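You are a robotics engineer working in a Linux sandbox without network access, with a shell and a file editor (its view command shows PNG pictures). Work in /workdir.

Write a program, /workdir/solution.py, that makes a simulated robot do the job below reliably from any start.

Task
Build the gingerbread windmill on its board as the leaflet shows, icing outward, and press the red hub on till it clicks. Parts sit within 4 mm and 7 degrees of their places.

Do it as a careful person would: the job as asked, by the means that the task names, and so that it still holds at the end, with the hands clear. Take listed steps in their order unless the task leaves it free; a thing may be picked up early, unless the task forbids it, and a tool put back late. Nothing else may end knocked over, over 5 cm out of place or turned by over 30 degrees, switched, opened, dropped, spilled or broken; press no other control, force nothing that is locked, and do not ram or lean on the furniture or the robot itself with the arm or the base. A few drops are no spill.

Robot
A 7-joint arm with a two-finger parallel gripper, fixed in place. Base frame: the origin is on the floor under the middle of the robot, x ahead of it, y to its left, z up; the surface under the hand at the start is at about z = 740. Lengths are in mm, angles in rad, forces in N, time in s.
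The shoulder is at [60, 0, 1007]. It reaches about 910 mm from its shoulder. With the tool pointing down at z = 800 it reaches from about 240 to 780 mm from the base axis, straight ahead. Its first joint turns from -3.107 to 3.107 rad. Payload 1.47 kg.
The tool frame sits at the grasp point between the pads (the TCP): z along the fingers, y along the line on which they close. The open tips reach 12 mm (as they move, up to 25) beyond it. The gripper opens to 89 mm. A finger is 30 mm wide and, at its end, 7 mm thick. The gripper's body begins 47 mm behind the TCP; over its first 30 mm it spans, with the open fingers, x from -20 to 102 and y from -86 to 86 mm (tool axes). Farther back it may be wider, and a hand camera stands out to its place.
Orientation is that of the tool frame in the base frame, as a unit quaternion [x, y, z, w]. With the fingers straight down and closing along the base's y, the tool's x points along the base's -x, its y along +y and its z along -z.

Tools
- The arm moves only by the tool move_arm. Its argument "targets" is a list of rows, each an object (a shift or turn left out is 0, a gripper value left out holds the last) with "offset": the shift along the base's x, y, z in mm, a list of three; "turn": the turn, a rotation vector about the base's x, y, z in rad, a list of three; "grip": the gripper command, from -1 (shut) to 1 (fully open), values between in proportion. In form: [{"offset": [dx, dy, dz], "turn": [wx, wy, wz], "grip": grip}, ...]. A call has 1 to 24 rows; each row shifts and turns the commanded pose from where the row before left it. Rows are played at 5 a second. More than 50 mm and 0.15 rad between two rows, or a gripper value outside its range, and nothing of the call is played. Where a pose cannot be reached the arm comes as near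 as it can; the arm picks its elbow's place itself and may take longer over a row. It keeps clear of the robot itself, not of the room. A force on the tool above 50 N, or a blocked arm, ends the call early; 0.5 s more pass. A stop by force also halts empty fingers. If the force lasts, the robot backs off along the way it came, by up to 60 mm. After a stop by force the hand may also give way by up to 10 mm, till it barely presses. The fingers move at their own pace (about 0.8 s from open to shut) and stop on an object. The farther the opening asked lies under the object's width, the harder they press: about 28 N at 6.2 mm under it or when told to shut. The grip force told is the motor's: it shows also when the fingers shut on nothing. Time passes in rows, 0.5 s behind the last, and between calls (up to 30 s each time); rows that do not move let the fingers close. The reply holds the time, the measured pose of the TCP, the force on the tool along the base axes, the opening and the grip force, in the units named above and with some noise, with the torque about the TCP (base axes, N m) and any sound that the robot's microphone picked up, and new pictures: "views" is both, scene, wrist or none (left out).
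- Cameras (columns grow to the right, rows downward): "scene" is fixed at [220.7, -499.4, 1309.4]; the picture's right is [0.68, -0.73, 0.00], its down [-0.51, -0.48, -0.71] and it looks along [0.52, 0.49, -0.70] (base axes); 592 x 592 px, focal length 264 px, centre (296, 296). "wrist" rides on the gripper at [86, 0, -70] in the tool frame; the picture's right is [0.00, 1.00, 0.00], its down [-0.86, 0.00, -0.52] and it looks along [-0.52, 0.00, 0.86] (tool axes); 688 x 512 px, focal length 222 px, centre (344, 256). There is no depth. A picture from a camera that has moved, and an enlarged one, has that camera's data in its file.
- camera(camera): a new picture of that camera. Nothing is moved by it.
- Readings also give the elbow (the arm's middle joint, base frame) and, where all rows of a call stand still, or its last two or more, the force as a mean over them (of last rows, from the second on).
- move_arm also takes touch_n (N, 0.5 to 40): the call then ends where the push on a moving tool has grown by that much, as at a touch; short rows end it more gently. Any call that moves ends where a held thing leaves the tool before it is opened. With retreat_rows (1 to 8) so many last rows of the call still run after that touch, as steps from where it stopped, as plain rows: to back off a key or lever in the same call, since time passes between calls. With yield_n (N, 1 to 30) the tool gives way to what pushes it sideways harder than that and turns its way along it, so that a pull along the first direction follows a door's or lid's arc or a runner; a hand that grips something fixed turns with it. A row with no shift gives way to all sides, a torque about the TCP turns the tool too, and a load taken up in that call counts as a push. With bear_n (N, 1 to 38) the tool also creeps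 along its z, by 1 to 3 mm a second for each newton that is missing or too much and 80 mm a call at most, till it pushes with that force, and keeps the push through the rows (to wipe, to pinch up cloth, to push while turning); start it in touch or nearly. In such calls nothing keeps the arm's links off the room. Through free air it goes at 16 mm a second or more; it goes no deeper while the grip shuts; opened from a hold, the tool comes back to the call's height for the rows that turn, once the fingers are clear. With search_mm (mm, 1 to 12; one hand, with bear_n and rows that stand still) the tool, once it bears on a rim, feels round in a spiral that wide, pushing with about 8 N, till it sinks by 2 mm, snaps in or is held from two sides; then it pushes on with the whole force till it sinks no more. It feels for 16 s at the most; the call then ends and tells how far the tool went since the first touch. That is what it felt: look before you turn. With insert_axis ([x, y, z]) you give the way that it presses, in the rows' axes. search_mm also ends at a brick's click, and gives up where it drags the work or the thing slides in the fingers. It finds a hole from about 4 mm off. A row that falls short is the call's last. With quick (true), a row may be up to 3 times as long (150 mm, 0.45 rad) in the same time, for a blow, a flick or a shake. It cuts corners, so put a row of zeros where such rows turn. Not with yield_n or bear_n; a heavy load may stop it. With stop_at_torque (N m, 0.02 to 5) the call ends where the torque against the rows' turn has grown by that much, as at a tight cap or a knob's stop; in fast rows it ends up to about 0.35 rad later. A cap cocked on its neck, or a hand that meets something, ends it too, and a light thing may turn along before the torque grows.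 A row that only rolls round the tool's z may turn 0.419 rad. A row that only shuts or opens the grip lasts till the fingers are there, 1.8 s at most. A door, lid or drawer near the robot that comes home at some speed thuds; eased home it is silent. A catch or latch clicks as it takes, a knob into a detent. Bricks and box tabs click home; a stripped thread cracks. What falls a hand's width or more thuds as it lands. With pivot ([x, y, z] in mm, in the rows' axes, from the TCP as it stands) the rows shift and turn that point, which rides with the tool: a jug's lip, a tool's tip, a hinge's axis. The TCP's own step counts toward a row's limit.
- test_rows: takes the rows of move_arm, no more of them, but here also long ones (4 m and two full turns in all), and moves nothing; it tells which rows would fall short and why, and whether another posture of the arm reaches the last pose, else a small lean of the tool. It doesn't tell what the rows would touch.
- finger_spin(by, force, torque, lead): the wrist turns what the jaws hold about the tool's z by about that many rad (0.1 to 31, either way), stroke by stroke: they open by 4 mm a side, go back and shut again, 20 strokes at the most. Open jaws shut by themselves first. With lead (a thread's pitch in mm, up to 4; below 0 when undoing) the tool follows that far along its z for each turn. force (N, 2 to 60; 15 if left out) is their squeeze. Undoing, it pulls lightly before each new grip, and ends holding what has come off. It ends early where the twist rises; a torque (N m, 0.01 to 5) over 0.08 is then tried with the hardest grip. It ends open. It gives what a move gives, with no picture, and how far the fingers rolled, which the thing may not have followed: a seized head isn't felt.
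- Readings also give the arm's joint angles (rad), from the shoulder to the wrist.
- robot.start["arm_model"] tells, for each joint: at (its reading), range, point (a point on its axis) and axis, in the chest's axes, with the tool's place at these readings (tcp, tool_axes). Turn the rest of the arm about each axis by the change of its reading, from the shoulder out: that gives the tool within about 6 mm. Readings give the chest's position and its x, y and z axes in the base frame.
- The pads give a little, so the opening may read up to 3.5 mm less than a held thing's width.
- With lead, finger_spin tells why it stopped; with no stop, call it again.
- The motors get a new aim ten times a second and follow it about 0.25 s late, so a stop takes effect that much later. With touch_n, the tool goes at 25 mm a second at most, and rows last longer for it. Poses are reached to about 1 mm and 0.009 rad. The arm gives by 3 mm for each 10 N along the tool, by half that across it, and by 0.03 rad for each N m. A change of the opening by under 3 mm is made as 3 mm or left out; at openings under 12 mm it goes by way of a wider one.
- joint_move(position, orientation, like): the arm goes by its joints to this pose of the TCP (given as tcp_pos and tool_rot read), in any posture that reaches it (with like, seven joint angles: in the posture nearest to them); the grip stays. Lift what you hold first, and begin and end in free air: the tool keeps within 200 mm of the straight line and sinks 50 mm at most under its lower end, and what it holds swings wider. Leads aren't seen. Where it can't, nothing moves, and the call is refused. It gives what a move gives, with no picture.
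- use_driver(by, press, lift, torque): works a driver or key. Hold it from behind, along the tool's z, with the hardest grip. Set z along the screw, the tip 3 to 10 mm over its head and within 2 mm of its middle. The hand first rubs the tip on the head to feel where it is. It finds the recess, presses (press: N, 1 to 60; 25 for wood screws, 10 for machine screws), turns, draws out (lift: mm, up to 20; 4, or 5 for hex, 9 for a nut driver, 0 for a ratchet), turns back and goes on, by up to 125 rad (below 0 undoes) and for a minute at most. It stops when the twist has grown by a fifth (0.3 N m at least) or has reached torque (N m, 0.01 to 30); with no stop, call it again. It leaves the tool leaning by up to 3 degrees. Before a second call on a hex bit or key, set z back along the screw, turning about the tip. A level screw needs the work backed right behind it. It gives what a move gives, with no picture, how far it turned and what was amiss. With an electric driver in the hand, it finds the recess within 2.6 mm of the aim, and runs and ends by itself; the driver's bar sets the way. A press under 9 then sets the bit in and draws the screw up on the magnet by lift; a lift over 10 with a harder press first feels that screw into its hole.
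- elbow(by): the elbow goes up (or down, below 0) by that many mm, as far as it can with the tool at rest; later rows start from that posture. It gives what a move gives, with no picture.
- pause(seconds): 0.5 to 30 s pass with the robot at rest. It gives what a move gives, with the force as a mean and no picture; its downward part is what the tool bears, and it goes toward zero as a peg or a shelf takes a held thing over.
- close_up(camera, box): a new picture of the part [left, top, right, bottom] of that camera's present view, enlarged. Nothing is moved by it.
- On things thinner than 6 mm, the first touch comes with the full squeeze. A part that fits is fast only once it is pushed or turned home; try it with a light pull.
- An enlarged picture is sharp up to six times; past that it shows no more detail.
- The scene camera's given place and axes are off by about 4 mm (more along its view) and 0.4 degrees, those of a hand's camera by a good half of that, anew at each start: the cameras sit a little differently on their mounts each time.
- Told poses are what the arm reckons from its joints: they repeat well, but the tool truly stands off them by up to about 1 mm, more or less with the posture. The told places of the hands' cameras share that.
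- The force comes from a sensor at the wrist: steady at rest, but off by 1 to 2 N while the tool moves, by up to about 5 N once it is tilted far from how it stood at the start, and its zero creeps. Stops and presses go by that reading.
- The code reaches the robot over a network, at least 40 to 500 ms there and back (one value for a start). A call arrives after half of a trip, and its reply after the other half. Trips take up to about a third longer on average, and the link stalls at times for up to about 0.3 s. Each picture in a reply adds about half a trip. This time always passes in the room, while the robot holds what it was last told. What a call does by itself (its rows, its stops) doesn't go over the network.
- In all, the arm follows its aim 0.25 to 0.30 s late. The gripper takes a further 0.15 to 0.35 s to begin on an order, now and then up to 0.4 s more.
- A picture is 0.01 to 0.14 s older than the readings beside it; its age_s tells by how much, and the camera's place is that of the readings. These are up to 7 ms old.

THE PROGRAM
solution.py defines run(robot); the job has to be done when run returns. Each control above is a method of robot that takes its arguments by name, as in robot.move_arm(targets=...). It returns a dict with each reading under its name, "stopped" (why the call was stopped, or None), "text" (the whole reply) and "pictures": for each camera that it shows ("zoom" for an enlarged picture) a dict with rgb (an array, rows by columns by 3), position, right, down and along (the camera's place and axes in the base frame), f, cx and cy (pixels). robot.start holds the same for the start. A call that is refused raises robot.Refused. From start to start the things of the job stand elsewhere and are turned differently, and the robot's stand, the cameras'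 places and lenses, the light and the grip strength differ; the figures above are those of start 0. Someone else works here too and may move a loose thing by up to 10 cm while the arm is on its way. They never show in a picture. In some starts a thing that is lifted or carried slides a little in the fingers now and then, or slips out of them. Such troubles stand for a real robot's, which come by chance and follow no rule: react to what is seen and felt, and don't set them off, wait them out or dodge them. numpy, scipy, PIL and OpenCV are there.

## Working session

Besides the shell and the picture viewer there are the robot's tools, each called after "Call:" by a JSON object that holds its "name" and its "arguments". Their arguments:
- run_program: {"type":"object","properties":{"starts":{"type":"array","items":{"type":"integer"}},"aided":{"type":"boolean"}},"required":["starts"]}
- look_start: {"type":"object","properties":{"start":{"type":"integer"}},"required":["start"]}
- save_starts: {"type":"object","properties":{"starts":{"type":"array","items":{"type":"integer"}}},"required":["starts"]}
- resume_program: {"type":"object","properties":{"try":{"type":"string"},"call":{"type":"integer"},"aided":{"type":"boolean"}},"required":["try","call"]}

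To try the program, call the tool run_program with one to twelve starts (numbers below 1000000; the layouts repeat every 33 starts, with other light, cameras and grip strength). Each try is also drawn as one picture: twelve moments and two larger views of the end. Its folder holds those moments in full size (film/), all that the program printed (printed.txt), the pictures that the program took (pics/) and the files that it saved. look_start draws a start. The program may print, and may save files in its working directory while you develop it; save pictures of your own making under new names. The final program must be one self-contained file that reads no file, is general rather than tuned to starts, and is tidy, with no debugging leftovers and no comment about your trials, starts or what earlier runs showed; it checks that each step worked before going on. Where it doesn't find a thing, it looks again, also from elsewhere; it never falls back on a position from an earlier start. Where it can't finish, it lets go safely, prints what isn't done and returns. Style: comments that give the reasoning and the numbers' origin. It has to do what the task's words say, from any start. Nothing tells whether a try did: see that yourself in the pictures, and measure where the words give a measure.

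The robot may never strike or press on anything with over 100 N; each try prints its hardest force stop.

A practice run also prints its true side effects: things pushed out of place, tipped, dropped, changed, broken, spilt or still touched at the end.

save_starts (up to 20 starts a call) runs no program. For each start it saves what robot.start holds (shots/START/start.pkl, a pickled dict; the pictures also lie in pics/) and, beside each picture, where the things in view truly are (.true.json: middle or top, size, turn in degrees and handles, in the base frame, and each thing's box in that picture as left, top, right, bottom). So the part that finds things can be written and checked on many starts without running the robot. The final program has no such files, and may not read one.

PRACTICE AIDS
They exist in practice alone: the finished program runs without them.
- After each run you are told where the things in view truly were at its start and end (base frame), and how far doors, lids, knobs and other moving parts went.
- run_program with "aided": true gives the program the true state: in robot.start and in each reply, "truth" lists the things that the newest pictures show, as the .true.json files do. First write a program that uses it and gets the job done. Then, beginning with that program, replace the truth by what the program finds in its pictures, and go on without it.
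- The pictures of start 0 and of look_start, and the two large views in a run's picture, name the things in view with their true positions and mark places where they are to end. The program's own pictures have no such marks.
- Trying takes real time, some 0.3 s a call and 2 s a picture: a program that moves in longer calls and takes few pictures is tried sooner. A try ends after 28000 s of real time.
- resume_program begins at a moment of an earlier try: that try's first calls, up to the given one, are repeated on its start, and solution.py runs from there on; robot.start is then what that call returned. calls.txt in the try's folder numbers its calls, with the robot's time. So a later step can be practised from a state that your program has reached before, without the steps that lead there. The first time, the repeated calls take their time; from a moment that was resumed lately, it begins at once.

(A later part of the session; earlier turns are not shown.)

```bash
cd /workdir; cat src/c_tint.py src/d_vision.py src/h_find.py; cat devh.py
```

```text
# Colours under white light, as ranges of log(R/G), log(G/B) and log(brightest channel).
TINTS = {
    "none":   ((-9, -9, 0), (9, 9, 9)),
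    "bread":  ((0.38, 0.38, 3.2), (0.85, 1.10, 5.6)),
    "icing":  ((-0.08, -0.10, 4.4), (0.12, 0.18, 5.7)),
    "rail":   ((-0.45, -0.35, 3.3), (-0.10, -0.06, 5.6)),
    "green":  ((-0.95, 0.25, 3.2), (-0.25, 0.95, 5.5)),
    "red":    ((0.75, -0.45, 3.5), (2.00, 0.25, 5.6)),
    "yellow": ((0.02, 0.90, 4.0), (0.40, 2.60, 5.7)),
    "black":  ((-0.15, -0.18, 0.0), (0.25, 0.25, 4.4)),
    "sack":   ((0.05, 0.19, 4.3), (0.16, 0.36, 5.7)),
    "wood":   ((0.19, 0.25, 3.9), (0.34, 0.45, 5.6)),
    "paper":  ((-0.04, -0.02, 4.2), (0.12, 0.22, 5.7)),
    "hand":   ((-9, -9, 0), (9, 9, 9)),
    "white piping": ((-0.10, -0.10, 4.2), (0.28, 0.35, 5.7)),
    "red piping":   ((0.20, -0.45, 3.5), (2.00, 0.25, 5.6)),
}
STUFFS = list(TINTS)
TINT_LOW, TINT_HIGH = np.array(list(TINTS.values()), np.float32).transpose(1, 0, 2)

# -------------------------------------------------------------------- vision

# The wrist camera's given place on the tool: x is the picture's right, z its line of sight.
MOUNT = frame((86, 0, -70), EY, (-0.5164, 0, 0.8563))
HAND = "hand"       # parent of all that rides with the tool


class Body:
    """A solid (or a camera's mount) with a pose in its parent's frame."""

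    def __init__(self, name, solid, place, parent=None):
        self.name, self.solid, self.place, self.parent = name, solid, place, parent

    def at(self, tool=None):
        if self.parent is None:
            return self.place
        return (tool if self.parent is HAND else self.parent.at(tool)) @ self.place

    def rides_on(self, other):
        return self is other or (isinstance(self.parent, Body) and self.parent.rides_on(other))


class Camera(Body):
    """A camera's place, its lens and the colour that white has in its pictures."""

    def __init__(self, name, picture):
        told = frame(picture["position"], picture["right"], picture["along"])
        super().__init__(name, None, *((MOUNT, HAND) if name == "wrist" else (told, None)))
        self.f, self.size, self.white = picture["f"], np.array(picture["rgb"].shape[1::-1]), np.ones(3)


class View:
    """A picture, with the tool's pose and what there was of the robot to hide things when it was taken."""

    def __init__(self, picture, mount, tool, robot):
        self.rgb = picture["rgb"].astype(np.float32) / np.float32(mount.white)
        self.f, self.centre = picture["f"], np.array([picture["cx"], picture["cy"]])
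        self.size = np.array(self.rgb.shape[1::-1])
        self.mount, self.tool, self.robot = mount, tool, robot

    def camera(self):
        return self.mount.at(self.tool)

    def project(self, points):
        """Pixel coordinates (whole numbers are pixel middles) and depths of base-frame points."""
        p = apply(inv(self.camera()), points)
        depth = np.maximum(p[..., 2], 1.0)
        return p[..., :2] / depth[..., None] * self.f + self.centre - 0.5, p[..., 2]

    def inside(self, pixels, depth, margin=3):
        return (depth > 15) & np.all((pixels > margin) & (pixels < self.size - 1 - margin), -1)

    def sample(self, image, pixels):
        pixels = pixels.astype(np.float32)
        return cv2.remap(image, pixels[..., 0], pixels[..., 1], cv2.INTER_LINEAR, borderMode=cv2.BORDER_REPLICATE)

    def render(self, bodies):
        """For each pixel: 1 / depth, the index of the body seen there (else -1) and its stuff."""
        near = np.zeros(self.size[::-1], np.float32)
        owner = np.full(self.size[::-1], -1, np.int16)
        stuffs = np.zeros(self.size[::-1], np.uint8)
        into_camera = inv(self.camera())
        for index, body in enumerate(bodies):
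            T, solid = into_camera @ body.at(self.tool), body.solid
            corners = apply(T, solid.corners)
            if corners[:, 2].min() > 5:
                box = corners[:, :2] / corners[:, 2:] * self.f + self.centre
                if np.any(box.max(0) < 0) or np.any(box.min(0) > self.size):
                    continue
            normals = solid.normals @ T[:3, :3].T
            offsets = np.sum(normals * apply(T, solid.anchors), 1)
            for k in np.flatnonzero(offsets < -1e-3):
                loops = [apply(T, loop) for loop in solid.faces[k][0]]
                if loops[0][:, 2].min() < 5:
                    continue
                loops = [p[:, :2] / p[:, 2:] * self.f + self.centre - 0.5 for p in loops]
                every = np.vstack(loops)
                low = np.maximum(every.min(0), 0).astype(int)
                high = np.minimum(every.max(0) + 2, self.size).astype(int)
                if np.any(high <= low):
                    continue
                mask = np.zeros((high - low)[::-1], np.uint8)
                cv2.fillPoly(mask, [np.round((p - low) * 8).astype(np.int32) for p in loops], 1, shift=3)
                u, v = ((np.arange(low[i], high[i]) + 0.5 - self.centre[i]) / self.f for i in (0, 1))
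                n = normals[k] / offsets[k]
                face = np.minimum(n[0] * u + n[1] * v[:, None] + n[2], self.nearest(solid.faces[k][0][0], T))
                window = np.s_[low[1]:high[1], low[0]:high[0]]
                front = (mask > 0) & (face > near[window])
                near[window][front] = face[front]
                owner[window][front] = index
                stuffs[window][front] = STUFFS.index(solid.faces[k][2])
        return near, owner, stuffs

    @staticmethod
    def nearest(loop, T):
        return 1 / (loop @ T[2, :3] + T[2, 3]).min()


def likeness(rgb, stuff):
    """How well colours (0 to 1) pass for a stuff; shading changes the ratios of the channels little."""
    logs = np.log(np.maximum(rgb, 0) + 6)
    tint = np.stack([logs[..., 0] - logs[..., 1], logs[..., 1] - logs[..., 2], logs.max(-1)], -1)
    low, high = TINT_LOW[stuff], TINT_HIGH[stuff]
    off = np.maximum(np.maximum(low - tint, tint - high), 0) / (0.08, 0.10, 0.25)
    return np.exp(-0.5 * np.sum(off ** 2, -1))


class Probes:
    """Points on the edges of a body that a view should show, and how to look for them."""

    def __init__(self, view, body, near, count=900):
        self.view, self.body = view, body
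        solid, T = body.solid, body.at(view.tool)
        eye = apply(inv(T), view.camera()[:3, 3])
        sight = unit(eye - (solid.a + solid.b) / 2)
        facing = np.sum(solid.n * sight, 1), np.sum(solid.m * sight, 1)
        contour = (facing[0] > 0) != (facing[1] > 0)
        crease = solid.sharp & (np.minimum(*facing) > 0.1)
        # Decor lies on a biscuit's faces, and cannot be made out when these are seen at under 12 degrees.
        edges = np.flatnonzero((contour | crease) & ~(solid.decor & (sight[:, 1] * np.sign(solid.a[:, 1]) < 0.2)))
        length = np.linalg.norm(solid.b - solid.a, axis=1)
        number = np.ceil(length[edges] / max(1.2, length[edges].sum() / count)).astype(int)
        edge = np.repeat(edges, number)
        share = np.concatenate([(np.arange(n) + 0.5) / n for n in number])
        span = length[edge] / np.repeat(number, number)
        local = solid.a[edge] + (solid.b - solid.a)[edge] * share[:, None]
        along = unit(solid.b - solid.a)[edge]
        # The way across the edge, square to the line of sight and pointing off the body.
        across = np.cross(along, unit(local - eye))
        slant = np.linalg.norm(across, axis=1)
        across *= np.where(np.sum(across * (solid.n + solid.m)[edge], 1) < 0, -1, 1)[:, None]
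        pixels, depth = view.project(apply(T, local))
        normal = across @ (view.camera()[:3, :3].T @ T[:3, :3]).T
        normal = normal[:, :2] / (np.linalg.norm(normal[:, :2], axis=1, keepdims=True) + 1e-9)
        # A point is hidden where the picture is nearer on either side of its edge.
        sides = [view.sample(near, (pixels + normal * side)[None])[0] for side in (-2.5, 2.5)]
        hidden = 1 / (np.minimum(*sides) + 1e-9) < depth - 1.0 - 3 * depth / view.f
        crowded = 1 / (sides[1] + 1e-9) < depth - 4.0 - 12 * depth / view.f
        keep = view.inside(pixels, depth) & ~hidden & ~crowded & (slant > 0.12)
        self.edge, self.share, self.local = edge[keep], share[keep], local[keep]
        self.pixels, self.depth, self.normal = pixels[keep], depth[keep], normal[keep]
        self.contour, self.stuff = contour[self.edge], solid.stuff[self.edge]
        self.span = (span * slant)[keep]
        self.points = apply(T, self.local)

    def gradient(self):
        """Pixels that each point moves across its edge for a millimetre along the base's axes."""
        ray = (self.pixels + 0.5 - self.view.centre) / self.view.f
        g = np.c_[self.normal, -np.sum(self.normal * ray, 1)] * (self.view.f / self.depth)[:, None]
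        return g @ self.view.camera()[:3, :3].T

    def jacobian(self, free):
        """The same for small shifts and turns of each free body, in that body's own frame."""
        g, blocks = self.gradient(), []
        for body in free:
            sign = int(self.body.rides_on(body)) - int(self.view.mount.rides_on(body))
            T = body.at(self.view.tool)
            blocks += [sign * g @ T[:3, :3], sign * np.cross(self.points - T[:3, 3], g) @ T[:3, :3]]
        return np.hstack(blocks)

    def scan(self, reach, steps=20):
        """Rate how much the picture looks like each point's edge, up to `reach` pixels to either side."""
        self.step = max(0.7, reach / steps)
        image = cv2.GaussianBlur(self.view.rgb, (0, 0), max(0.8, 0.7 * self.step))
        self.offsets = np.arange(-steps, steps + 1) * self.step
        line = np.arange(-steps - 3, steps + 4)[:, None] * self.step * self.normal[:, None] + self.pixels[:, None]
        tangent = self.normal[:, None, ::-1] * (1, -1) * max(1.5, self.step)
        colour = sum(self.view.sample(image, line + tangent * k) for k in (-1, 0, 1)) / 3
        bright = (colour[:, :-6] + colour[:, 6:]).mean(-1) / 2
        self.slope = np.linalg.norm(colour[:, 4:-2] - colour[:, 2:-4], axis=-1)
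        contrast = self.slope / (bright + 25)
        stuff = self.stuff[:, None]
        inner, outer = likeness(colour[:, :-6], stuff), likeness(colour[:, 6:], stuff)
        # A crease has the same stuff on both sides. Piping is too thin to show its full colour,
        # but is lighter than its ground if white, and darker if red.
        fitting = np.where(self.contour[:, None], inner * (1 - 0.45 * outer), 0.7 * inner * outer)
        lighter = (colour[:, 2:-4] - colour[:, 4:-2])[..., 2] > 0
        for name, light in (("white piping", True), ("red piping", False)):
            fitting = np.where(stuff == STUFFS.index(name), (lighter == light) * (0.3 + 0.7 * inner), fitting)
        padded = np.pad(self.slope, ((0, 0), (1, 1)), mode="edge")
        before, after = padded[:, :-2], padded[:, 2:]
        peak = (self.slope > before) & (self.slope > after)
        self.rating = peak * fitting * contrast ** 2 / (contrast ** 2 + 0.09 ** 2)
        self.places = self.offsets + self.step * peak * (after - before) / (2 * (2 * self.slope - before - after) + 1e-6)

    def match(self, expected, width):
        """The best edge near where each point is expected: its offset, and the trust in it (0 to 1)."""
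        rating = self.rating * np.exp(-0.5 * ((self.places - expected[:, None]) / width[:, None]) ** 2)
        best = rating.argmax(1)[:, None]
        return np.take_along_axis(self.places, best, 1)[:, 0], np.take_along_axis(rating, best, 1)[:, 0]

    def score(self, expected, width):
        """How well each row of expected offsets meets the edges; `width` is in pixels."""
        spread = np.exp(-0.5 * (np.arange(-6, 7) * self.step / max(width, 0.8 * self.step)) ** 2)
        padded = np.pad(self.rating, ((0, 0), (7, 7)))
        smooth = np.max([w * padded[:, k:k + len(self.offsets) + 2] for k, w in enumerate(spread)], 0)
        smooth[:, [0, -1]] = 0
        index = np.clip(np.round((expected - self.offsets[0]) / self.step) + 1, 0, len(self.offsets) + 1)
        return smooth[np.arange(len(smooth)), index.astype(int)] @ self.span


class Fit:
    """Moves bodies till their edges lie on those in the pictures.

    `free` gives, for each body that may move, the spread (six numbers, in its own frame) of what
    is known about its pose. `seen` are the bodies whose edges count, `hiding(view)` all that may
    stand in the way. Afterwards `support[body]` is the share of a body's contour that was found,
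    `length[body]` how much of it was in sight, `cover[body]` the share of its area that has
    the right colour, and `spread[body]` the doubt that is left.
    """

    def __init__(self, views, seen, free, hiding, search=True, passes=3):
        self.views, self.seen, self.free, self.hiding = views, seen, list(free), hiding
        self.sigma = np.maximum(np.concatenate([free[body] for body in self.free]), 1e-5)
        self.prior = [body.place for body in self.free]
        self.cov = np.diag(self.sigma ** 2)
        self.support = {body: 0.0 for body in seen}
        self.length, self.cover = dict(self.support), dict(self.support)
        for number in range(passes):
            if not self.look(wide=number == 0):
                break
            self.settle(self.search() if search and number == 0 else np.zeros(len(self.sigma)))
        doubt = np.sqrt(np.diag(self.cov)).reshape(-1, 6)
        self.spread = dict(zip(self.free, doubt))

    def merit(self, body):
        """The length of contour that was found, less that which was not."""
        return (2 * self.support[body] - 1) * self.length[body]

    def shows(self, body):
        """Whether the body is there. Piping, blurred, takes the right colour from up to 70 % of an iced face."""
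        return self.support[body] > 0.45 and self.cover[body] > (0.25 if body.solid.decor.any() else 0.5)

    def look(self, wide):
        self.probes, right, area = [], 0, 0
        for view in self.views:
            near, owner, stuffs = view.render(self.seen + [b for b in self.hiding(view) if b not in self.seen])
            shown = (owner >= 0) & (owner < len(self.seen))
            right = right + np.bincount(owner[shown], likeness(view.rgb[shown], stuffs[shown]), len(self.seen))
            area = area + np.bincount(owner[shown], minlength=len(self.seen))
            for body in self.seen:
                probes = Probes(view, body, near)
                if len(probes.edge) >= 6:
                    probes.J = probes.jacobian(self.free)
                    doubt = np.sqrt(((probes.J * self.sigma) ** 2).sum(1))
                    probes.scan(3 * np.percentile(doubt, 75) if wide else 1.5 * view.f / np.median(probes.depth))
                    self.probes.append(probes)
        self.cover = dict(zip(self.seen, right / (area + 30)))
        return bool(self.probes)

    def search(self, draws=900):
        """Body after body: the best of many poses drawn from its prior, then again and again round the best."""
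        random, step = np.random.default_rng(0), np.zeros(len(self.sigma))
< truncated lines 275-328 >
... 0.05) / 0.15, 0, 1) * (
            blue > np.median(blue))
    dark = np.clip((cv2.morphologyEx(light, cv2.MORPH_BLACKHAT, patch) - 0.05) / 0.3, 0, 1)
    if name == "dark":
        return dark
    if name == "print":
        paper = likeness(cv2.dilate(view.rgb, patch), STUFFS.index("paper"))
        return paper * np.minimum(8 * cv2.blur(dark, (21, 21)), 1)
    alike = likeness(cv2.GaussianBlur(view.rgb, (0, 0), 0.7), STUFFS.index(name))
    if name == "sack":      # marzipan is yellower (0.15 on this scale) than the trays' wood (0.07)
        return alike * np.clip((logs @ np.float32([-1, 2, -1]) - 0.08) / 0.05, 0, 1)
    return alike


class Chart:
    """What some views show, laid onto level planes, but for what known bodies hide."""

    def __init__(self, views, known, centre, reach, cell):
        self.views, self.cell = views, cell
        steps = np.arange(-reach, reach + 1, cell)
        self.grid = np.stack(np.meshgrid(centre[0] + steps, centre[1] + steps, [0.0]), -1)[:, :, 0]
        self.clear = [np.float32(view.render(known(view))[1] < 0) for view in views]
        self.features, self.layers = {}, {}

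    def layer(self, name, z):
        if name not in self.features:
            self.features[name] = [np.float32(feature(view, name)) for view in self.views]
        if (name, z) not in self.layers:
            total, weight = 0, 0
            for view, image, clear in zip(self.views, self.features[name], self.clear):
                pixels, depth = view.project(self.grid + EZ * z)
                blur = max(0.5, 0.5 * self.cell * view.f / np.median(np.abs(depth)))
                both = view.sample(cv2.GaussianBlur(np.dstack([image * clear, clear]), (0, 0), blur), pixels)
                both *= view.inside(pixels, depth)[..., None]
                total, weight = total + both[..., 0], weight + both[..., 1]
            self.layers[name, z] = np.float32(total / np.maximum(weight, 0.5))
        return self.layers[name, z]

    def search(self, marks, floor, turns, count=1, apart=60):
        """The level poses on a floor at which marks (feature, points, weight) fit best, with their scores."""
        size = int(max(np.linalg.norm(points[:, :2], axis=1).max() for _, points, _ in marks) / self.cell) + 2
        best, best_yaw = np.full((2,) + self.grid.shape[:2], -np.inf)
        for yaw in np.arange(turns) * 2 * np.pi / turns:
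            kernels = collections.defaultdict(lambda: np.zeros((2 * size + 1,) * 2, np.float32))
            for name, points, weight in marks:
                x, y, z = np.round(apply(pose(turn=EZ * yaw), points) / self.cell / (1, 1, 3)).astype(int).T
                for height in np.unique(z):
                    here = z == height
                    np.add.at(kernels[name, floor + 3 * self.cell * height], (y[here] + size, x[here] + size),
                              weight / len(points))
            score = sum(cv2.filter2D(self.layer(*key), -1, kernel, borderType=cv2.BORDER_CONSTANT)
                        for key, kernel in kernels.items())
            best_yaw[score > best] = yaw
            best = np.maximum(best, score)
        found = []
        for _ in range(count):
            at = np.unravel_index(best.argmax(), best.shape)
            found.append((best[at], pose(self.grid[at] + EZ * floor, EZ * best_yaw[at])))
            best[np.linalg.norm(self.grid - self.grid[at], axis=-1) < apart] = -np.inf
        return found


def patch(x, y, z=0, step=8):
    """Points all over a level rectangle."""
    return np.array(list(itertools.product(*(np.linspace(a, b, 1 + int((b - a) / step)) for a, b in (x, y)), [z])))


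def rim(x, y, z=0):
    """Points round a level rectangle of these half sizes."""
    return np.vstack([patch((-x, x), (s * y, s * y), z, 4) for s in (1, -1)]
                     + [patch((s * x, s * x), (-y, y), z, 4) for s in (1, -1)])


def board_marks():
    """Blue rails on blank icing, inside a dark rim."""
    rails = SOLIDS["board"].cloud[SOLIDS["board"].cloud[:, 2] > 4][::4]
    icing = patch((-135, 135), (-95, 95))
    blank = icing[cKDTree(rails).query(icing)[0] > 14]
    return [("bluish", rails, 1), ("bluish", blank, -1), ("dark", rim(149, 109), 0.7), ("dark", blank, -0.7)]


def rack_pose(packing, kind):
    height, pitch = RESTING.get(kind, (0, 0))
    return pose((*packing[kind], height), EX * pitch)


def tray_marks(packing):
    """Wood with the biscuits standing on it, and no wood round it."""
    biscuits = np.vstack([apply(rack_pose(packing, kind), SOLIDS[kind].cloud[::12])
                          for kind in ("wall", "gable", "roof")])
    biscuits = biscuits[biscuits[:, 2] < 80]
    other_way = biscuits * (-1, -1, 1)
    return [("wood", patch((-135, 135), (-146, 146), step=15), 1), ("wood", rim(160, 171), -1),
            ("bread", biscuits, 1), ("bread", other_way, -0.5)]


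def leaflet_marks():
    """The lower part of a printed sheet, with bare table before it and beside it."""
    sheet = patch((-195, 195), (10, 100), step=15)
    sheet[:, 2] = sheet[:, 1] * 257 / 140
    beside = np.vstack([patch((s * 235, s * 235), (0, 50)) for s in (1, -1)])
    beside[:, 2] = beside[:, 1] * 257 / 140
    return [("print", sheet, 1), ("print", patch((-195, 195), (-45, -25), step=15), -0.7), ("print", beside, -0.3)]


def attitudes(kind):
    """The ways in which a part can rest on a level floor, with its middle over the origin."""
    solid = SOLIDS[kind]
    for pitch in dict(sack=(0, 90), stick=(0,), axle=(-4.5,)).get(kind, (0, 90, -90)):
        T = pose(turn=EX * pitch * DEG) @ pose(-solid.middle)
        yield shifted(T, -EZ * apply(T, solid.cloud)[:, 2].min())


def part_marks(kind, attitude):
    """A part's main colour all over it, and none of that colour round it."""
    stuff = dict(fork="green", point="green", axle="yellow", hub="red", stick="red", sack="sack").get(kind, "bread")
    points = apply(attitude, SOLIDS[kind].cloud)
    around = patch(*np.c_[points.min(0) - 20, points.max(0) + 20][:2], min(points[:, 2].mean(), 16), 4)
    around = around[np.abs(cKDTree(points[:, :2]).query(around[:, :2])[0] - 14) < 4]
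    if kind == "axle":
        collar = np.abs(SOLIDS[kind].cloud[:, 1] + COLLAR / 2) < COLLAR / 2
        return [(stuff, points[collar], 0.7), ("dark", points[~collar], 0.5), (stuff, around, -1)]
    return [(stuff, points, 1), (stuff, around, -1)]

# ======== development harness (not part of the final program)
import pickle, time, base64, traceback, re, zlib
from PIL import Image
np.set_printoptions(precision=2, suppress=True, linewidth=200)
DEV = dict(n=0, fits=0, t=0, save=True)

class Spy:
    def __init__(s, robot): s.r = robot; s.start = robot.start; s.Refused = robot.Refused
    def __getattr__(s, name):
        f = getattr(s.r, name)
        def call(**k):
            r = f(**k); DEV['n'] += 1; DEV['t'] = r.get('t', DEV['t']); DEV['last'] = r
            txt = [l for l in r['text'].split('\n') if not re.match(r'(t|tcp_pos|tool_rot|ft_force|torque|opening|finger_force|joint angles|elbow|chest \w+):', l)]
            extra = set(r) - {'t', 'tcp_pos', 'tool_rot', 'ft_force', 'torque', 'opening', 'finger_force', 'joint angles', 'elbow', 'chest position', 'chest axes', 'stopped', 'text', 'pictures', 'mean force', 'truth', 'taken', "joints allow a turn about the tool's z of"}
            extra = {k for k in extra if 'times' not in k and 'stopped in' not in k}
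            if extra: print('   #%d %s keys' % (DEV['n'], name), {k: r[k] for k in extra})
            if DEV.get('text'): print('   #%d %s t %.1f' % (DEV['n'], name, DEV['t']), [l for l in txt if not re.match('mean force|joints allow', l)])
            if 'ft_force' in r and name not in ('close_up', 'camera'):
                F = np.array(r['ft_force'])
                odd = [l for l in txt if re.search('sound|click|thud|crack|short|stop|left|slid', l, re.I)]
                if r['stopped'] or odd or np.linalg.norm(F) > 3 or DEV.get('all'):
                    print('   #%d %s F' % (DEV['n'], name), F, 'open %.1f' % r['opening'], ' | '.join(odd or [str(r['stopped'])]).replace('the force on the tool changed by as much as was asked', 'TOUCH@').split('@')[0][:150])
            return r
        return call

def overlay(fit, vi):
    v = fit.views[vi]; im = np.clip(v.rgb, 0, 255).astype(np.uint8).copy()
    for p in fit.probes:
        if p.view is v and hasattr(p, 'trust'):
            for px, t, c in zip(p.pixels, p.trust, p.contour):
                cv2.circle(im, tuple(np.round(px * 8).astype(int)), 6, ((0, 255, 0) if c else (0, 255, 255)) if t > .15 else (255, 0, 255), -1, cv2.LINE_AA, 3)
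    return im

_fit = Rig.fit
def fit_(self, views, seen, free, **o):
    was = {b: b.place for b in free}; t = time.process_time()
    DEV['fits'] += 1
    save = DEV['save'] and not (len(seen) == 1 and len(views) == 2 and o.get('passes') == 4)
    if save: keep_fit('fit%03d.pkl' % DEV['fits'], self, views, seen, free)
    f = _fit(self, views, seen, free, **o)
    d = lambda b: ' '.join('%.1f' % x for x in twist(inv(was[b]) @ b.place) * [1, 1, 1, 57.3, 57.3, 57.3])
    main = set(free) | {seen[0]}
    big = lambda b: np.abs(twist(inv(was[b]) @ b.place) * [1, 1, 1, 57.3, 57.3, 57.3]).max() > .9
    print('  fit%d #%d' % (DEV['fits'], DEV['n']), '; '.join('%s[%s]' % (b.name, d(b)) for b in free if big(b) or b.name == 'hold' or b is seen[0]), '| sup', ' '.join('%s %.2f/%d c%.2f' % (b.name, f.support[b], f.length[b], f.cover[b]) for b in seen[:2]), '%.1fs' % (time.process_time() - t))
    if save and views: Image.fromarray(np.hstack([np.pad(overlay(f, k), ((0, 592 - views[k].size[1]), (0, 0), (0, 0))) for k in range(len(views))[-3:]])).save('fit%03d.jpg' % DEV['fits'], quality=88)
    return f
Rig.fit = fit_

def solid_key(s):
    for k, v in list(SOLIDS.items()) + [('tray0', TRAYS[0]), ('tray1', TRAYS[1]), ('leaflet', LEAFLET)]:
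        if v is s: return k

def keep_fit(name, rig, views, seen, free):
    B = list(dict.fromkeys(rig.things + list(seen) + list(free) + [rig.hold, rig.wrist, rig.scene]))
    ix = lambda b: b if b is None or b is HAND else B.index(b)
    pickle.dump(dict(bodies=[(b.name, solid_key(b.solid), b.place, ix(b.parent)) for b in B], things=[ix(b) for b in rig.things], seen=[ix(b) for b in seen], free={ix(b): s for b, s in free.items()},
                     views=[(cv2.imencode('.jpg', np.clip(v.rgb * .7, 0, 255).astype(np.uint8), [1, 97, cv2.IMWRITE_JPEG_SAMPLING_FACTOR, cv2.IMWRITE_JPEG_SAMPLING_FACTOR_444])[1], v.f, v.centre, ix(v.mount), v.tool, [(b.solid.faces, b.parent) for b in v.robot]) for v in views]), open(name, 'wb'))

def dump(job):
    rig = job.rig; ix = lambda b: None if b is None else rig.things.index(b)
    sv = job.survey
    return dict(n=DEV['n'], start={k: v for k, v in DEV['start'].items() if k in ('arm_model', 'chest position', 'chest axes')},
                cams={c.name: (c.f, c.size, c.place, c.white) for c in (rig.wrist, rig.scene)},
                things=[(b.name, solid_key(b.solid), b.place, ix(b.parent)) for b in rig.things], board=ix(sv.board),
                trays=[ix(b) for b in sv.trays], parts=[ix(b) for b in sv.parts], built={k: ix(b) for k, b in job.built.items()}, sounds=rig.sounds)

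def restore(robot, S):
    st = dict(robot.start); st.update(S['start']); st['pictures'] = {n: dict(f=c[0], cx=c[1][0] / 2, cy=c[1][1] / 2, rgb=np.zeros((c[1][1], c[1][0], 3), np.uint8), position=EX, right=EX, along=EZ) for n, c in S['cams'].items()}
    robot.start = DEV['start'] = st; job = Job(robot); rig = job.rig; sv = job.survey; DEV['n'] = S['n']
    so = dict(SOLIDS, tray0=TRAYS[0], tray1=TRAYS[1], leaflet=LEAFLET)
    T = rig.things = [Body(n, so[k], p) for n, k, p, _ in S['things']]
    for b, (_, _, _, par) in zip(T, S['things']): b.parent = None if par is None else T[par]
    for c in (rig.wrist, rig.scene): c.place, c.white = S['cams'][c.name][2:]
    sv.board = T[S['board']]
    sv.trays, sv.parts, job.built = [T[i] for i in S['trays']], [T[i] for i in S['parts']], {k: T[i] for k, i in S['built'].items()}
    rig.sounds = S.get('sounds', ['snap'] if 'left roof' in job.built else [])
    return job

def wrap(cls, name, say):
    f = getattr(cls, name)
    def g(self, *a, **k):
        msg = say(self, *a, **k)
        if msg: print(msg)
        return f(self, *a, **k)
    setattr(cls, name, g)

def at_choose(job, seats):
    if job.rig.held is None:
        job.rig.read(job.rig.robot.pause(seconds=0.5)); job.rig.settled = True
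        pickle.dump(dump(job), open('state_%d.pkl' % DEV['n'], 'wb'))
    return '== %s at call %d t %.0f' % (seats[0].name if len(seats) == 1 else seats[0].kind, DEV['n'], DEV['t'])
wrap(Job, 'choose', at_choose)
tl = lambda T: np.degrees(np.arccos(np.clip(-T[2, 2], -1, 1)))
wrap(Job, 'take', lambda j, part, g, s, *a: ' take %s g %.2f at %s depth %.0f cost %.2f tilt %.0f q %s' % (part.name, g.cost, g.pose[:3, 3], g.depth, s.cost, tl(s.berth.pose @ g.pose), s.q))
wrap(Job, 'put', lambda j, seat, g, s, *a: ' put %s cost %.2f tilt %.0f q %s' % (seat.name, s.cost, tl(s.berth.pose @ g.pose), s.q))

wrap(Job, 'present', lambda j, seat: ' PRESENT')
_adv = Job.advance
def adv(j, *a):
    left = _adv(j, *a); print('   left %.1f open %.1f' % (left, j.rig.opening)); return left
Job.advance = adv
def report(job):
    out = []
    for n, p in job.built.items():
        d = inv(SEATS[n].pose) @ p.place
        out.append('%s %s %.0f' % (n, (SEATS[n].pose[:3, :3] @ (apply(d, p.solid.middle) - p.solid.middle)).round(1), gap(d, np.eye(4))[1] / DEG))
    print('BUILT', '; '.join(out).replace('  ', ' '))
_run = globals().get('run')
_Job = Job
wrap(Survey, 'locate', lambda s, p, spot, *a: ' LOCATE %s near %s #%d' % (p.name, spot.round(), DEV['n']))
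wrap(Survey, 'follow_board', lambda s: ' FOLLOW BOARD #%d' % DEV['n'])
wrap(Job, 'inspect', lambda j: at_choose(j, [SEATS['stick']._replace(name='inspect')]))
def run(robot):
    global Job
    robot = Spy(robot); DEV['start'] = robot.start
    job = restore(robot, pickle.loads(zlib.decompress(base64.b64decode(STATE)))) if STATE else _Job(robot)
    DEV['job'] = job
    if STATE: job.survey.begin = lambda: None
    def whole():
        global Job
        Job = lambda r: job
        _run(robot)
    try:
        script(job, whole)
    except Exception:
        try: job.rig.picture(); job.rig.picture(apply(job.board.at(), job.board.solid.corners * 2), job.rig.scene); job.rig.picture(None, job.rig.scene)
        except Exception: pass
        print('\n'.join(l for l in traceback.format_exc().split('\n') if '~~' not in l and '^^' not in l)[-900:])
    report(job)
    print('END call', DEV['n'], 't', DEV['t'])
    for l in SUMMARY[-12:]: _print(l)
    _print(' ' * max(0, 2600 - sum(len(l) for l in SUMMARY[-12:])))
SUMMARY = []; _print = print
def print(*a):
    s = ' '.join(str(x) for x in a); _print(s)
    if re.match('Trying|Giving|Not done|The |END|Traceback', s): SUMMARY.append(s[:100] if s[:5] != 'Trace' else s[-500:])
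```

```bash
cd /workdir; grep -n "== sack" runs/034_start6/printed.txt | head -3; awk '/== sack/{c++} c>=1 && c<=3' runs/034_start6/printed.txt | cut -c1-220 | head -40; ls runs/034_start6/state_*.pkl | tail -15 | tr '\n' ' '; echo; cat runs/033*/printed.txt | cut -c1-200 | head -70
```

```text
472:== sack at call 623 t 1036
490:== sack at call 646 t 1106
508:== sack at call 669 t 1176
== sack at call 623 t 1036
 take sack g 1.12 at [ 5.79  0.   38.01] depth 27 cost 0.18 tilt 39 q [ 0.72  0.17 -0.03  2.51 -0.25  1.13 -0.17]
  fit386 #628 sack[-0.9 -0.3 -0.5 0.1 0.2 0.2] | sup sack 0.91/155 c0.91 0.1s
   #631 move_arm F [0.5 0.4 0.6] open 25.5 stopped in row 21: TOUCH
Trying again: the fingers met something on their way to the sack
 LOCATE sack near [269. 108. 759.] #633
  fit387 #645 sack[-0.3 -0.8 0.0 -0.2 0.1 -0.2] | sup sack 0.77/562 c0.92 0.6s
  fit388 #645 sack[-0.0 -0.0 -0.0 -0.0 0.0 -0.0] | sup sack 0.77/563 c0.92 0.5s
  fit389 #645 sack[-0.0 0.2 0.4 -0.1 0.1 -0.1] | sup sack 0.77/561 c0.92 0.5s
  fit390 #645 sack[0.0 -0.0 0.0 0.0 0.0 -0.0] | sup sack 0.76/557 c0.92 0.5s
  fit391 #645 sack[0.1 0.3 0.1 -0.4 -0.0 0.0] | sup sack 0.05/310 c0.10 0.5s
  fit392 #645 sack[-0.0 0.0 0.0 -0.1 -0.0 0.0] | sup sack 0.05/309 c0.09 0.5s
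  fit393 #645 sack[-0.5 0.6 -0.8 1.2 1.0 -0.3] | sup sack 0.26/551 c0.70 0.6s
  fit394 #645 sack[-0.4 -0.3 -0.2 0.3 0.4 -0.0] | sup sack 0.26/551 c0.70 0.5s
  fit395 #645 sack[-4.0 -3.7 0.1 0.2 -0.5 -0.3] | sup sack 0.77/564 c0.92 0.5s
  fit396 #645 sack[-0.0 -0.0 -0.0 -0.0 0.0 -0.2] | sup sack 0.77/563 c0.92 0.5s
  fit397 #645 sack[0.6 -3.3 -4.1 2.4 2.6 -0.0] | sup sack 0.11/599 c0.14 0.5s
  fit398 #645 sack[-0.0 -0.3 0.0 -0.3 0.1 -0.0] | sup sack 0.11/604 c0.14 0.5s
== sack at call 646 t 1106
 take sack g 1.12 at [ 5.79  0.   38.01] depth 27 cost 0.23 tilt 40 q [ 0.49  0.2  -0.    2.45 -0.02  1.18 -0.01]
  fit399 #651 sack[-0.8 -0.4 -0.3 -0.0 0.1 -0.1] | sup sack 0.87/155 c0.90 0.1s
   #654 move_arm F [0.6 0.6 1.2] open 24.8 stopped in row 20: TOUCH
Trying again: the fingers met something on their way to the sack
 LOCATE sack near [268. 108. 759.] #656
  fit400 #668 sack[-0.7 -1.1 0.7 0.0 0.3 -0.6] | sup sack 0.75/563 c0.92 0.5s
  fit401 #668 sack[-0.0 -0.0 0.0 -0.0 0.0 -0.1] | sup sack 0.75/563 c0.92 0.5s
  fit402 #668 sack[-0.5 -0.2 0.9 0.1 0.2 0.1] | sup sack 0.74/561 c0.92 0.5s
  fit403 #668 sack[0.0 -0.0 0.0 -0.0 0.0 0.0] | sup sack 0.74/557 c0.92 0.5s
  fit404 #668 sack[0.3 0.6 0.4 -0.5 -0.0 0.0] | sup sack 0.06/304 c0.10 0.5s
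  fit405 #668 sack[-0.1 0.1 0.1 -0.1 -0.0 0.0] | sup sack 0.06/305 c0.09 0.5s
  fit406 #668 sack[-1.3 -0.1 0.4 1.3 2.6 0.9] | sup sack 0.30/548 c0.70 0.5s
  fit407 #668 sack[-0.2 -0.1 -0.0 -0.0 0.4 -0.8] | sup sack 0.30/547 c0.70 0.5s
  fit408 #668 sack[-4.1 -4.3 0.8 0.2 -0.2 -2.0] | sup sack 0.75/564 c0.92 0.5s
  fit409 #668 sack[-0.0 -0.0 -0.0 -0.0 0.0 -0.6] | sup sack 0.75/561 c0.91 0.6s
  fit410 #668 sack[-0.1 -2.8 -5.3 1.5 -0.4 0.1] | sup sack 0.12/606 c0.14 0.6s
  fit411 #668 sack[-0.1 -0.1 -0.2 -0.4 0.0 0.0] | sup sack 0.12/607 c0.14 0.6s
== sack at call 669 t 1176
 take sack g 1.12 at [ 5.79  0.   38.01] depth 27 cost 0.21 tilt 40 q [ 0.48  0.2  -0.    2.45 -0.    1.18 -0.  ]
  fit412 #674 sack[-0.0 -0.6 -1.0 -0.1 0.1 -0.1] | sup sack 0.86/155 c0.88 0.1s
   #677 move_arm F [0.2 0.7 1. ] open 25.2 stopped in row 20: TOUCH
runs/034_start6/state_552.pkl runs/034_start6/state_62.pkl runs/034_start6/state_623.pkl runs/034_start6/state_646.pkl runs/034_start6/state_669.pkl runs/034_start6/state_692.pkl runs/034_start6/state_715.pkl runs/034_start6/state_738.pkl runs/034_start6/state_761.pkl runs/034_start6/state_784.pkl runs/034_start6/state_807.pkl runs/034_start6/state_830.pkl runs/034_start6/state_852.pkl runs/034_start6/state_875.pkl runs/034_start6/state_92.pkl 
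25.9/0.1/z-0.2 25.9/0.1/z-0.6 25.9/0.1/z-0.2 25.9/0.3/z0.9 25.9/0.5/z1.5 25.9/0.7/z2.6 26.4/1.7/z1.8 26.4/1.2/z1.7 26.4/1.6/z2.3 dz 0.2 up 26.4/1.0/z-0.1 26.4/0.3/z-0.1 26.4/1.5/z-0.1
26.4/0.0/z-0.3 26.4/0.2/z0.2 26.4/0.1/z0.0 26.4/0.1/z0.2 26.4/0.1/z0.0 26.4/0.6/z2.2 26.4/1.3/z0.1 26.4/1.7/z2.3 26.4/1.4/z1.7 dz 0.5 up 26.4/1.3/z-0.6 26.4/1.1/z-0.6 26.4/2.0/z0.3!
26.4/0.0/z0.2 26.4/0.0/z0.1 25.9/1.5/z-0.1 dz 0.0 up 25.9/0.6/z-0.2 25.9/1.1/z-0.4 25.9/1.2/z-0.6
25.9/0.0/z0.0 25.9/0.0/z0.2 26.4/0.9/z0.9 dz 0.5 up 26.4/1.0/z-0.5 26.4/1.6/z-0.5 26.4/0.7/z0.4
26.4/0.1/z-0.3 26.4/0.1/z0.0 26.4/0.5/z0.9 dz -0.4 up 26.9/1.3/z-0.5 26.9/0.5/z-0.4 26.9/0.9/z0.0!
25.6/0.1/z-0.6 25.6/0.1/z0.1 25.9/1.0/z1.6 dz 0.7 up 25.9/1.0/z-0.3 25.9/1.3/z-0.4 25.9/1.1/z0.2!
25.9/0.1/z-0.1 25.9/0.0/z0.3 26.4/1.0/z1.0 dz 0.8 up 26.4/0.7/z-0.1 26.4/0.6/z-0.1 26.4/0.9/z0.5
26.4/0.1/z0.0 26.4/0.1/z0.4 25.6/1.5/z1.1 dz 0.9 up 25.6/1.0/z-0.8 25.6/1.0/z-0.9 25.6/1.0/z0.6!
```

```bash
cd /workdir; for f in $(grep -l -i "slipped\|no longer in" runs/*/printed.txt); do echo "#### $f"; grep -n -B7 -i "slipped\|no longer in" $f | grep -v "^--" | cut -c1-200 | head -24; done 2>/dev/null | head -120
```

```text
#### runs/023_start1/printed.txt
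211-  File "solution.py", line 1655, in present
212-    return self.observe(seat, part)
213-  File "solution.py", line 1625, in observe
214-    views = [rig.picture(area), rig.picture(area, rig.scene)]
215-  File "solution.py", line 1018, in picture
216-    self.read(self.robot.pause(seconds=0.5))
217-  File "solution.py", line 857, in read
218:    raise Dropped(f"the {self.let_go().name} slipped out of the fingers")
219:<run_path>.Dropped: the sack slipped out of the fingers
#### runs/023_start4/printed.txt
219-  File "solution.py", line 969, in travel
220-    self.follow(starts[1:i + 1])
221-  File "solution.py", line 976, in follow
222-    if not self.glide(*[(tool, 25) for tool, _ in perches]):
223-  File "solution.py", line 918, in glide
224-    self.read(self.robot.move_arm(targets=rows[first:first + 24], **options))
225-  File "solution.py", line 857, in read
226:    raise Dropped(f"the {self.let_go().name} slipped out of the fingers")
227:<run_path>.Dropped: the sack slipped out of the fingers
#### runs/023_start7/printed.txt
59-  File "solution.py", line 969, in travel
60-    self.follow(starts[1:i + 1])
61-  File "solution.py", line 976, in follow
62-    if not self.glide(*[(tool, 25) for tool, _ in perches]):
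63-  File "solution.py", line 918, in glide
64-    self.read(self.robot.move_arm(targets=rows[first:first + 24], **options))
65-  File "solution.py", line 857, in read
66:    raise Dropped(f"the {self.let_go().name} slipped out of the fingers")
67:<run_path>.Dropped: the gable slipped out of the fingers
#### runs/028_start5/printed.txt
194-   left -1.4 open 6.1
195-  fit128 #515 point[0.5 0.2 0.7 0.2 -0.1 0.2] | sup point 0.79/542 c0.66 board 0.85/2293 c0.99 1.0s
196-  fit129 #515 point[0.5 0.5 0.9 0.3 -0.2 0.8] | sup point 0.78/542 c0.66 0.3s
197-== left point at call 516 t 832
198- take point g 0.94 at [ 0.  0. 96.] depth 21 cost 0.00 tilt 0 q [0.59 0.37 0.   1.93 0.   0.84 2.31]
199-  fit130 #522 tray[0.3 0.4 -0.1 -0.1 -0.2 0.2] | sup tray 0.46/1630 c0.96 point 0.93/186 c0.90 0.2s
200-   #526 move_arm F [-0.5 -0.5 -0.2] open 0.0 stopped in row 8: the held thing left the tool; the commanded pose is now the measured one
201:Trying again: the point slipped out of the fingers
268-   left -0.3 open 27.2
269-  fit178 #678 sack[0.5 -0.4 -0.0 0.0 0.1 0.0] | sup sack 0.98/140 c0.94 board 0.70/2520 c0.98 1.0s
270-  fit179 #678 sack[0.5 -0.4 -0.0 -0.1 0.0 0.8] | sup sack 0.98/138 c0.94 0.3s
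271-== left sack at call 679 t 1090
272- take sack g 0.46 at [ 2.    0.   34.72] depth 30 cost 0.00 tilt 17 q [0.77 0.87 0.01 1.26 0.03 1.3  0.28]
273-  fit180 #685 sack[-0.1 1.1 -0.0 0.2 0.1 -0.3] | sup sack 0.56/129 c0.92 0.1s
274-   #690 move_arm F [-0.6 -0.5  0.2] open 27.2 stopped in row 1: the held thing left the tool; the commanded pose is now the measured one
275:Trying again: the sack slipped out of the fingers
307-  fit207 #727 hold[-0.5 -0.1 0.5 -0.0 -0.8 -0.0] | sup sack 0.23/127 c0.25 0.4s
308-  fit208 #727 hold[-3.7 0.0 -2.7 0.0 0.8 -0.0] | sup sack 0.21/117 c0.25 0.4s
309-  fit209 #727 hold[-8.9 -0.0 0.7 0.1 5.9 -0.0] | sup sack 0.23/140 c0.26 0.4s
310-  fit210 #727 hold[1.5 -0.1 -2.8 -0.0 3.3 -0.0] | sup sack 0.23/141 c0.24 0.4s
311-  fit211 #727 hold[-2.5 -0.1 0.2 -0.0 0.1 0.0] | sup sack 0.26/195 c0.28 0.4s
312-  fit212 #727 hold[0.5 0.0 -2.2 0.0 -2.5 -0.0] | sup sack 0.20/135 c0.24 0.4s
313-  fit213 #727 hold[4.8 -0.0 6.7 -0.1 1.9 0.0] | sup sack 0.23/219 c0.31 0.4s
314:Trying again: the sack is no longer in the fingers
#### runs/028_start7/printed.txt
370-  fit244 #831 hold[3.4 0.0 -2.9 0.0 -4.8 -0.0] | sup sack 0.12/192 c0.20 0.4s
371-  fit245 #831 hold[1.7 0.1 2.9 0.0 -0.1 -0.0] | sup sack 0.16/200 c0.22 0.4s
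372-  fit246 #831 hold[1.1 0.0 0.2 0.0 -1.0 -0.0] | sup sack 0.15/199 c0.22 0.4s
373-  fit247 #831 hold[-0.7 0.1 4.3 0.0 -0.1 -0.1] | sup sack 0.14/237 c0.17 0.3s
374-  fit248 #831 hold[2.8 0.1 -0.9 -0.0 -0.3 -0.0] | sup sack 0.13/203 c0.23 0.4s
375-  fit249 #831 hold[1.8 0.1 2.7 -0.0 3.4 -0.0] | sup sack 0.11/239 c0.16 0.4s
376-  fit250 #831 hold[5.6 0.1 1.9 0.0 1.7 -0.0] | sup sack 0.16/208 c0.24 0.4s
377:Trying again: the sack is no longer in the fingers
411-  fit279 #867 hold[3.3 0.1 0.8 -0.0 2.3 -0.0] | sup sack 0.15/184 c0.21 0.4s
412-  fit280 #867 hold[5.2 0.2 2.0 -0.0 1.5 -0.1] | sup sack 0.18/183 c0.21 0.4s
413-  fit281 #867 hold[2.4 0.1 2.2 0.0 2.9 -0.0] | sup sack 0.16/200 c0.22 0.4s
414-  fit282 #867 hold[-0.5 0.1 3.5 0.0 0.2 -0.0] | sup sack 0.14/233 c0.17 0.4s
415-  fit283 #867 hold[2.3 0.1 -0.2 0.0 -2.9 -0.0] | sup sack 0.13/215 c0.24 0.4s
416-  fit284 #867 hold[1.6 0.1 2.4 -0.0 3.5 -0.0] | sup sack 0.10/238 c0.16 0.4s
417-  fit285 #867 hold[5.1 0.1 1.7 -0.0 2.0 -0.0] | sup sack 0.15/215 c0.24 0.4s
418:Trying again: the sack is no longer in the fingers
452-  fit314 #903 hold[-1.7 -0.1 -7.4 0.0 -5.5 0.0] | sup sack 0.18/196 c0.52 0.4s
453-  fit315 #903 hold[0.4 -0.2 2.6 -0.0 -6.6 0.0] | sup sack 0.26/199 c0.55 0.3s
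454-  fit316 #903 hold[-0.0 -0.2 0.8 0.0 -2.1 0.0] | sup sack 0.27/197 c0.56 0.3s
455-  fit317 #903 hold[-2.4 -0.3 1.8 -0.2 11.7 0.1] | sup sack 0.17/245 c0.50 0.3s
456-  fit318 #903 hold[5.5 -0.2 6.3 0.0 -1.0 0.1] | sup sack 0.27/220 c0.64 0.3s
457-  fit319 #903 hold[1.3 -0.5 1.6 -0.0 -4.3 0.2] | sup sack 0.21/238 c0.50 0.3s
458-  fit320 #903 hold[4.7 0.2 0.4 0.1 2.7 -0.1] | sup sack 0.24/204 c0.60 0.3s
459:Trying again: the sack is no longer in the fingers
#### runs/034_start11/printed.txt
23-  fit23 #52 tray[1.4 0.6 -1.6 0.0 0.0 0.4] | sup tray 0.68/14540 c0.95 gable 0.65/3994 c0.78 3.9s
24-== wall at call 53 t 124
25- take wall g 0.00 at [ 0.  0. 93.] depth 32 cost 0.00 tilt 0 q [ 0.71  0.3  -0.    2.04  0.    0.79  2.27]
26-  fit24 #59 tray[-0.0 0.4 1.5 -0.1 0.1 0.0] | sup tray 0.56/1486 c0.98 gable 0.91/877 c0.90 0.4s
27- put right wall cost 0.00 tilt 0 q [-0.03  0.12  0.    2.27  0.    0.75 -1.83]
28-   #65 joint_move keys {'heard': 'thud'}
29-   #65 joint_move F [ 0.3 -1.5  0.9] open 0.0 heard: thud | stopped: the held thing left the tool; the commanded pose is now the measured one
30:Trying again: the wall slipped out of the fingers
73-  fit66 #141 wall[-2.0 -0.1 1.2 -1.4 -3.0 6.5] | sup wall 0.17/3379 c0.60 0.5s
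74-  fit67 #141 wall[-6.4 4.3 -2.8 0.6 6.2 11.8] | sup wall 0.23/1445 c0.66 0.5s
75-  fit68 #141 wall[-0.1 0.5 -0.2 0.3 0.5 -0.1] | sup wall 0.23/1411 c0.66 0.5s
76-Giving up: a wall was not found
77-Not done: left wall not in its place, right wall not in its place, front gable not in its place, back gable not in its place, axle not in its place, sail not in its place, hub not in its place, lef
78-BUILT 
79-END call 142 t 279.8
80:Trying again: the wall slipped out of the fingers
```

```bash
cd /workdir; for d in runs/0{2[2-9],3*}_*; do echo "$d takes=$(grep -c '^ take' $d/printed.txt) slid=$(grep -c 'may have slid' $d/printed.txt) slip=$(grep -c -i 'slipped\|no longer in' $d/printed.txt) board=$(grep -c 'FOLLOW' $d/printed.txt) $(grep '^END' $d/printed.txt | head -1)"; done; cat st.py | head -30
```

```text
runs/022_start0 takes=1 slid=0 slip=0 board=0 END call 524 t 880.5
runs/023_start1 takes=18 slid=0 slip=2 board=0 END call 579 t 971.4
runs/023_start4 takes=19 slid=0 slip=2 board=0 END call 607 t 947.8
runs/023_start5 takes=0 slid=0 slip=0 board=0 END call 44 t 86.3
runs/023_start7 takes=4 slid=0 slip=2 board=0 END call 169 t 330.0
runs/024_start4 takes=3 slid=0 slip=0 board=0 END call 671 t 1069.9
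runs/025_start4 takes=0 slid=0 slip=0 board=0 
runs/026_start4 takes=0 slid=0 slip=0 board=0 
runs/027_start4 takes=0 slid=0 slip=0 board=0 
runs/028_start5 takes=31 slid=0 slip=6 board=0 END call 1027 t 1677.2
runs/028_start7 takes=24 slid=0 slip=3 board=0 END call 917 t 1636.0
runs/029_start5 takes=0 slid=0 slip=0 board=0 
runs/030_start4 takes=0 slid=0 slip=0 board=0 
runs/031_start4 takes=0 slid=0 slip=0 board=0 
runs/032_start4 takes=0 slid=0 slip=0 board=0 
runs/033_start4 takes=0 slid=0 slip=0 board=0 
runs/034_start10 takes=30 slid=1 slip=0 board=0 END call 981 t 2147.0
runs/034_start11 takes=1 slid=0 slip=2 board=0 END call 142 t 279.8
runs/034_start13 takes=29 slid=7 slip=0 board=0 END call 956 t 1635.1
runs/034_start6 takes=29 slid=1 slip=0 board=0 END call 897 t 1856.4
# st.py runs... : held-part fit statistics
import sys,re,collections
S=collections.defaultdict(list)
for d in sys.argv[1:]:
    prev=None
    for l in open(d+'/printed.txt'):
        m=re.search(r'fit(\d+) #(\d+) .*hold\[([^\]]*)\].*\| sup (\w+) ([\d.]+)/(\d+) c([\d.]+)(.*)',l)
        if m:
            h=list(map(float,m[3].split())); first=' c' in m[8]
            if first: S[m[4]].append((float(m[5]),float(m[7])))
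            if (abs(h[0])>2 or abs(h[2])>2 or abs(h[4])>2) and float(m[5])>0.45 and m[4]!='sack': print(d[5:],m[1],'#'+m[2],m[4],'F' if first else 'w',h[0],h[2],h[4],'sup',m[5],m[6],m[7])
for k,v in S.items(): print(k,' '.join('%.2f'%a for a,c in sorted(v)))
```

```bash
cd /workdir; cat ed.py; cat t9.py; cat t11.py; cat lib.py
```

```text
def sub(f,a,b):
    f='/workdir/src/'+f if '/' not in f and f[1]=='_' else f
    s=open(f).read(); assert s.count(a)==1,(f,s.count(a),a); open(f,'w').write(s.replace(a,b))
def cut(f,a,b,new):
    "replace from the start of a up to (not including) the start of b"
    f='/workdir/src/'+f if '/' not in f and f[1]=='_' else f
    s=open(f).read(); i=s.index(a); j=len(s) if b is None else s.index(b,i+1); open(f,'w').write(s[:i]+new+s[j:])
# plan-only check: python3 t9.py [-pMM] [-v] layouts
from fake import *
V='-v' in sys.argv; pull=[float(a[2:]) for a in sys.argv if a.startswith('-p')]
for i in (int(a) for a in sys.argv[1:] if a[0]!='-'):
    job=world(i); rig=job.rig; t0=time.time(); out=[]
    if pull: job.board.place=shifted(job.board.place,-pull[0]*unit((job.board.place[:3,3]-rig.arm.shoulder)*(1,1,0)))
    for step in STEPS:
        while seats:=[s for s in step if s.name not in job.built]:
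            t=time.time()
            try:
                part,seat,w=job.choose(seats)
                if V: print(i,'%-12s cost %.2f (g %.2f p %.2f d %.2f) at'%(seat.name,w.cost,w.grasp.cost,w.pick.cost,w.drop.cost),w.grasp.pose[:3,3],'depth %.0f tilt %.0f %.0f'%(w.grasp.depth,tilt(w.pick.berth.pose@w.grasp.pose),tilt(w.drop.berth.pose@w.grasp.pose)),'%.1fs'%(time.time()-t))
                if w.cost>2.2 or (seat.tray and seat.kind!='hub'): out.append('%s %s %.1f'%(seat.kind,seat.name[:4],w.cost))
            except Trouble as e:
                seat=max(seats,key=lambda s:gap(job.seat_pose(s),pose(rig.arm.shoulder))[0]); part=[p for p in job.survey.parts if p.name==seat.kind and p not in job.built.values()][0]
                out.append('!! %s'%seat.name)
            part.place,part.parent=seat.pose,seat.tray or job.board
            if not seat.tray: job.built[seat.name]=part
    print(i,'%.0fs'%(time.time()-t0),'; '.join(out),flush=True)
# what binds at the drop
from t10 import *
L=pickle.load(open('leaflets.pkl','rb')); print(sorted(L))
for i,name in zip(sys.argv[1::2],sys.argv[2::2]):
    job,seat=setup(int(i),name); G=grasps_of(seat.kind); rig=job.rig; end=job.drop_end(seat); end.reach(G); rows=[]
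    lf=inv(job.board.at())@job.survey.leaflet.at(); print(i,name,'leaflet in board',lf[:3,3],'yaw %.0f'%(heading(lf[:3,0])/DEG), 'shoulder',apply(inv(job.board.at()),rig.arm.shoulder))
    clouds={t:apply(t.at(),t.solid.cloud) for t in rig.things}
    for g in G:
        for st in end.reachable[id(g)]:
            if not np.isfinite(st.cost): break
            tool=st.berth.pose@g.pose
            rows.append((min(rig.hand_room(tool,g.width+PLAY,end.near,enough=6),rig.arm_room(st.q[None],end.coarse)-20),g,st,tool))
    rows.sort(key=lambda r:-r[0])
    for room,g,st,tool in rows[:5]:
        pl,h=hand_boxes(round(g.width+PLAY)); worst=sorted((box_distance(pl[k:k+1],h[k:k+1],apply(inv(tool),c)),k,t.name) for t,c in clouds.items() for k in range(len(pl)))[:2]
        tb=inv(job.board.at())@tool
        print('  room %.1f full %.1f arm %.0f'%(room,end.room(g,st.berth),rig.arm_room(st.q[None],end.coarse)),'g %.2f st %.2f'%(g.cost,st.cost),'tcp',tb[:3,3],'z',tb[:3,2],'x',tb[:3,0],[(round(a,1),b,c) for a,b,c in worst])
import glob,pickle,time,os
for _f in sorted(glob.glob('/workdir/src/[a-w]_*.py')): exec(compile(open(_f).read(),_f,'exec'))
np.set_printoptions(precision=2,suppress=True,linewidth=170)
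from tl import truth,start
from vis import mont
def true_layout(i):
    T=truth(i); g=lambda n:[t for t in T if n in t['name']]
    b=g('windmill board')[0]; B=pose((*b['centre'][:2],754),EZ*b['yaw']*DEG)
    gs=sorted(g('gable'),key=lambda t:-heading(t['centre']))
    trays=[pose((*t['centre'][:2],748),EZ*t['yaw']*DEG)@pose((-PACKING[k]['gable'][0],-PACKING[k]['gable'][1],0)) for k,t in enumerate(gs)]
    return B,trays,g('sack')
```

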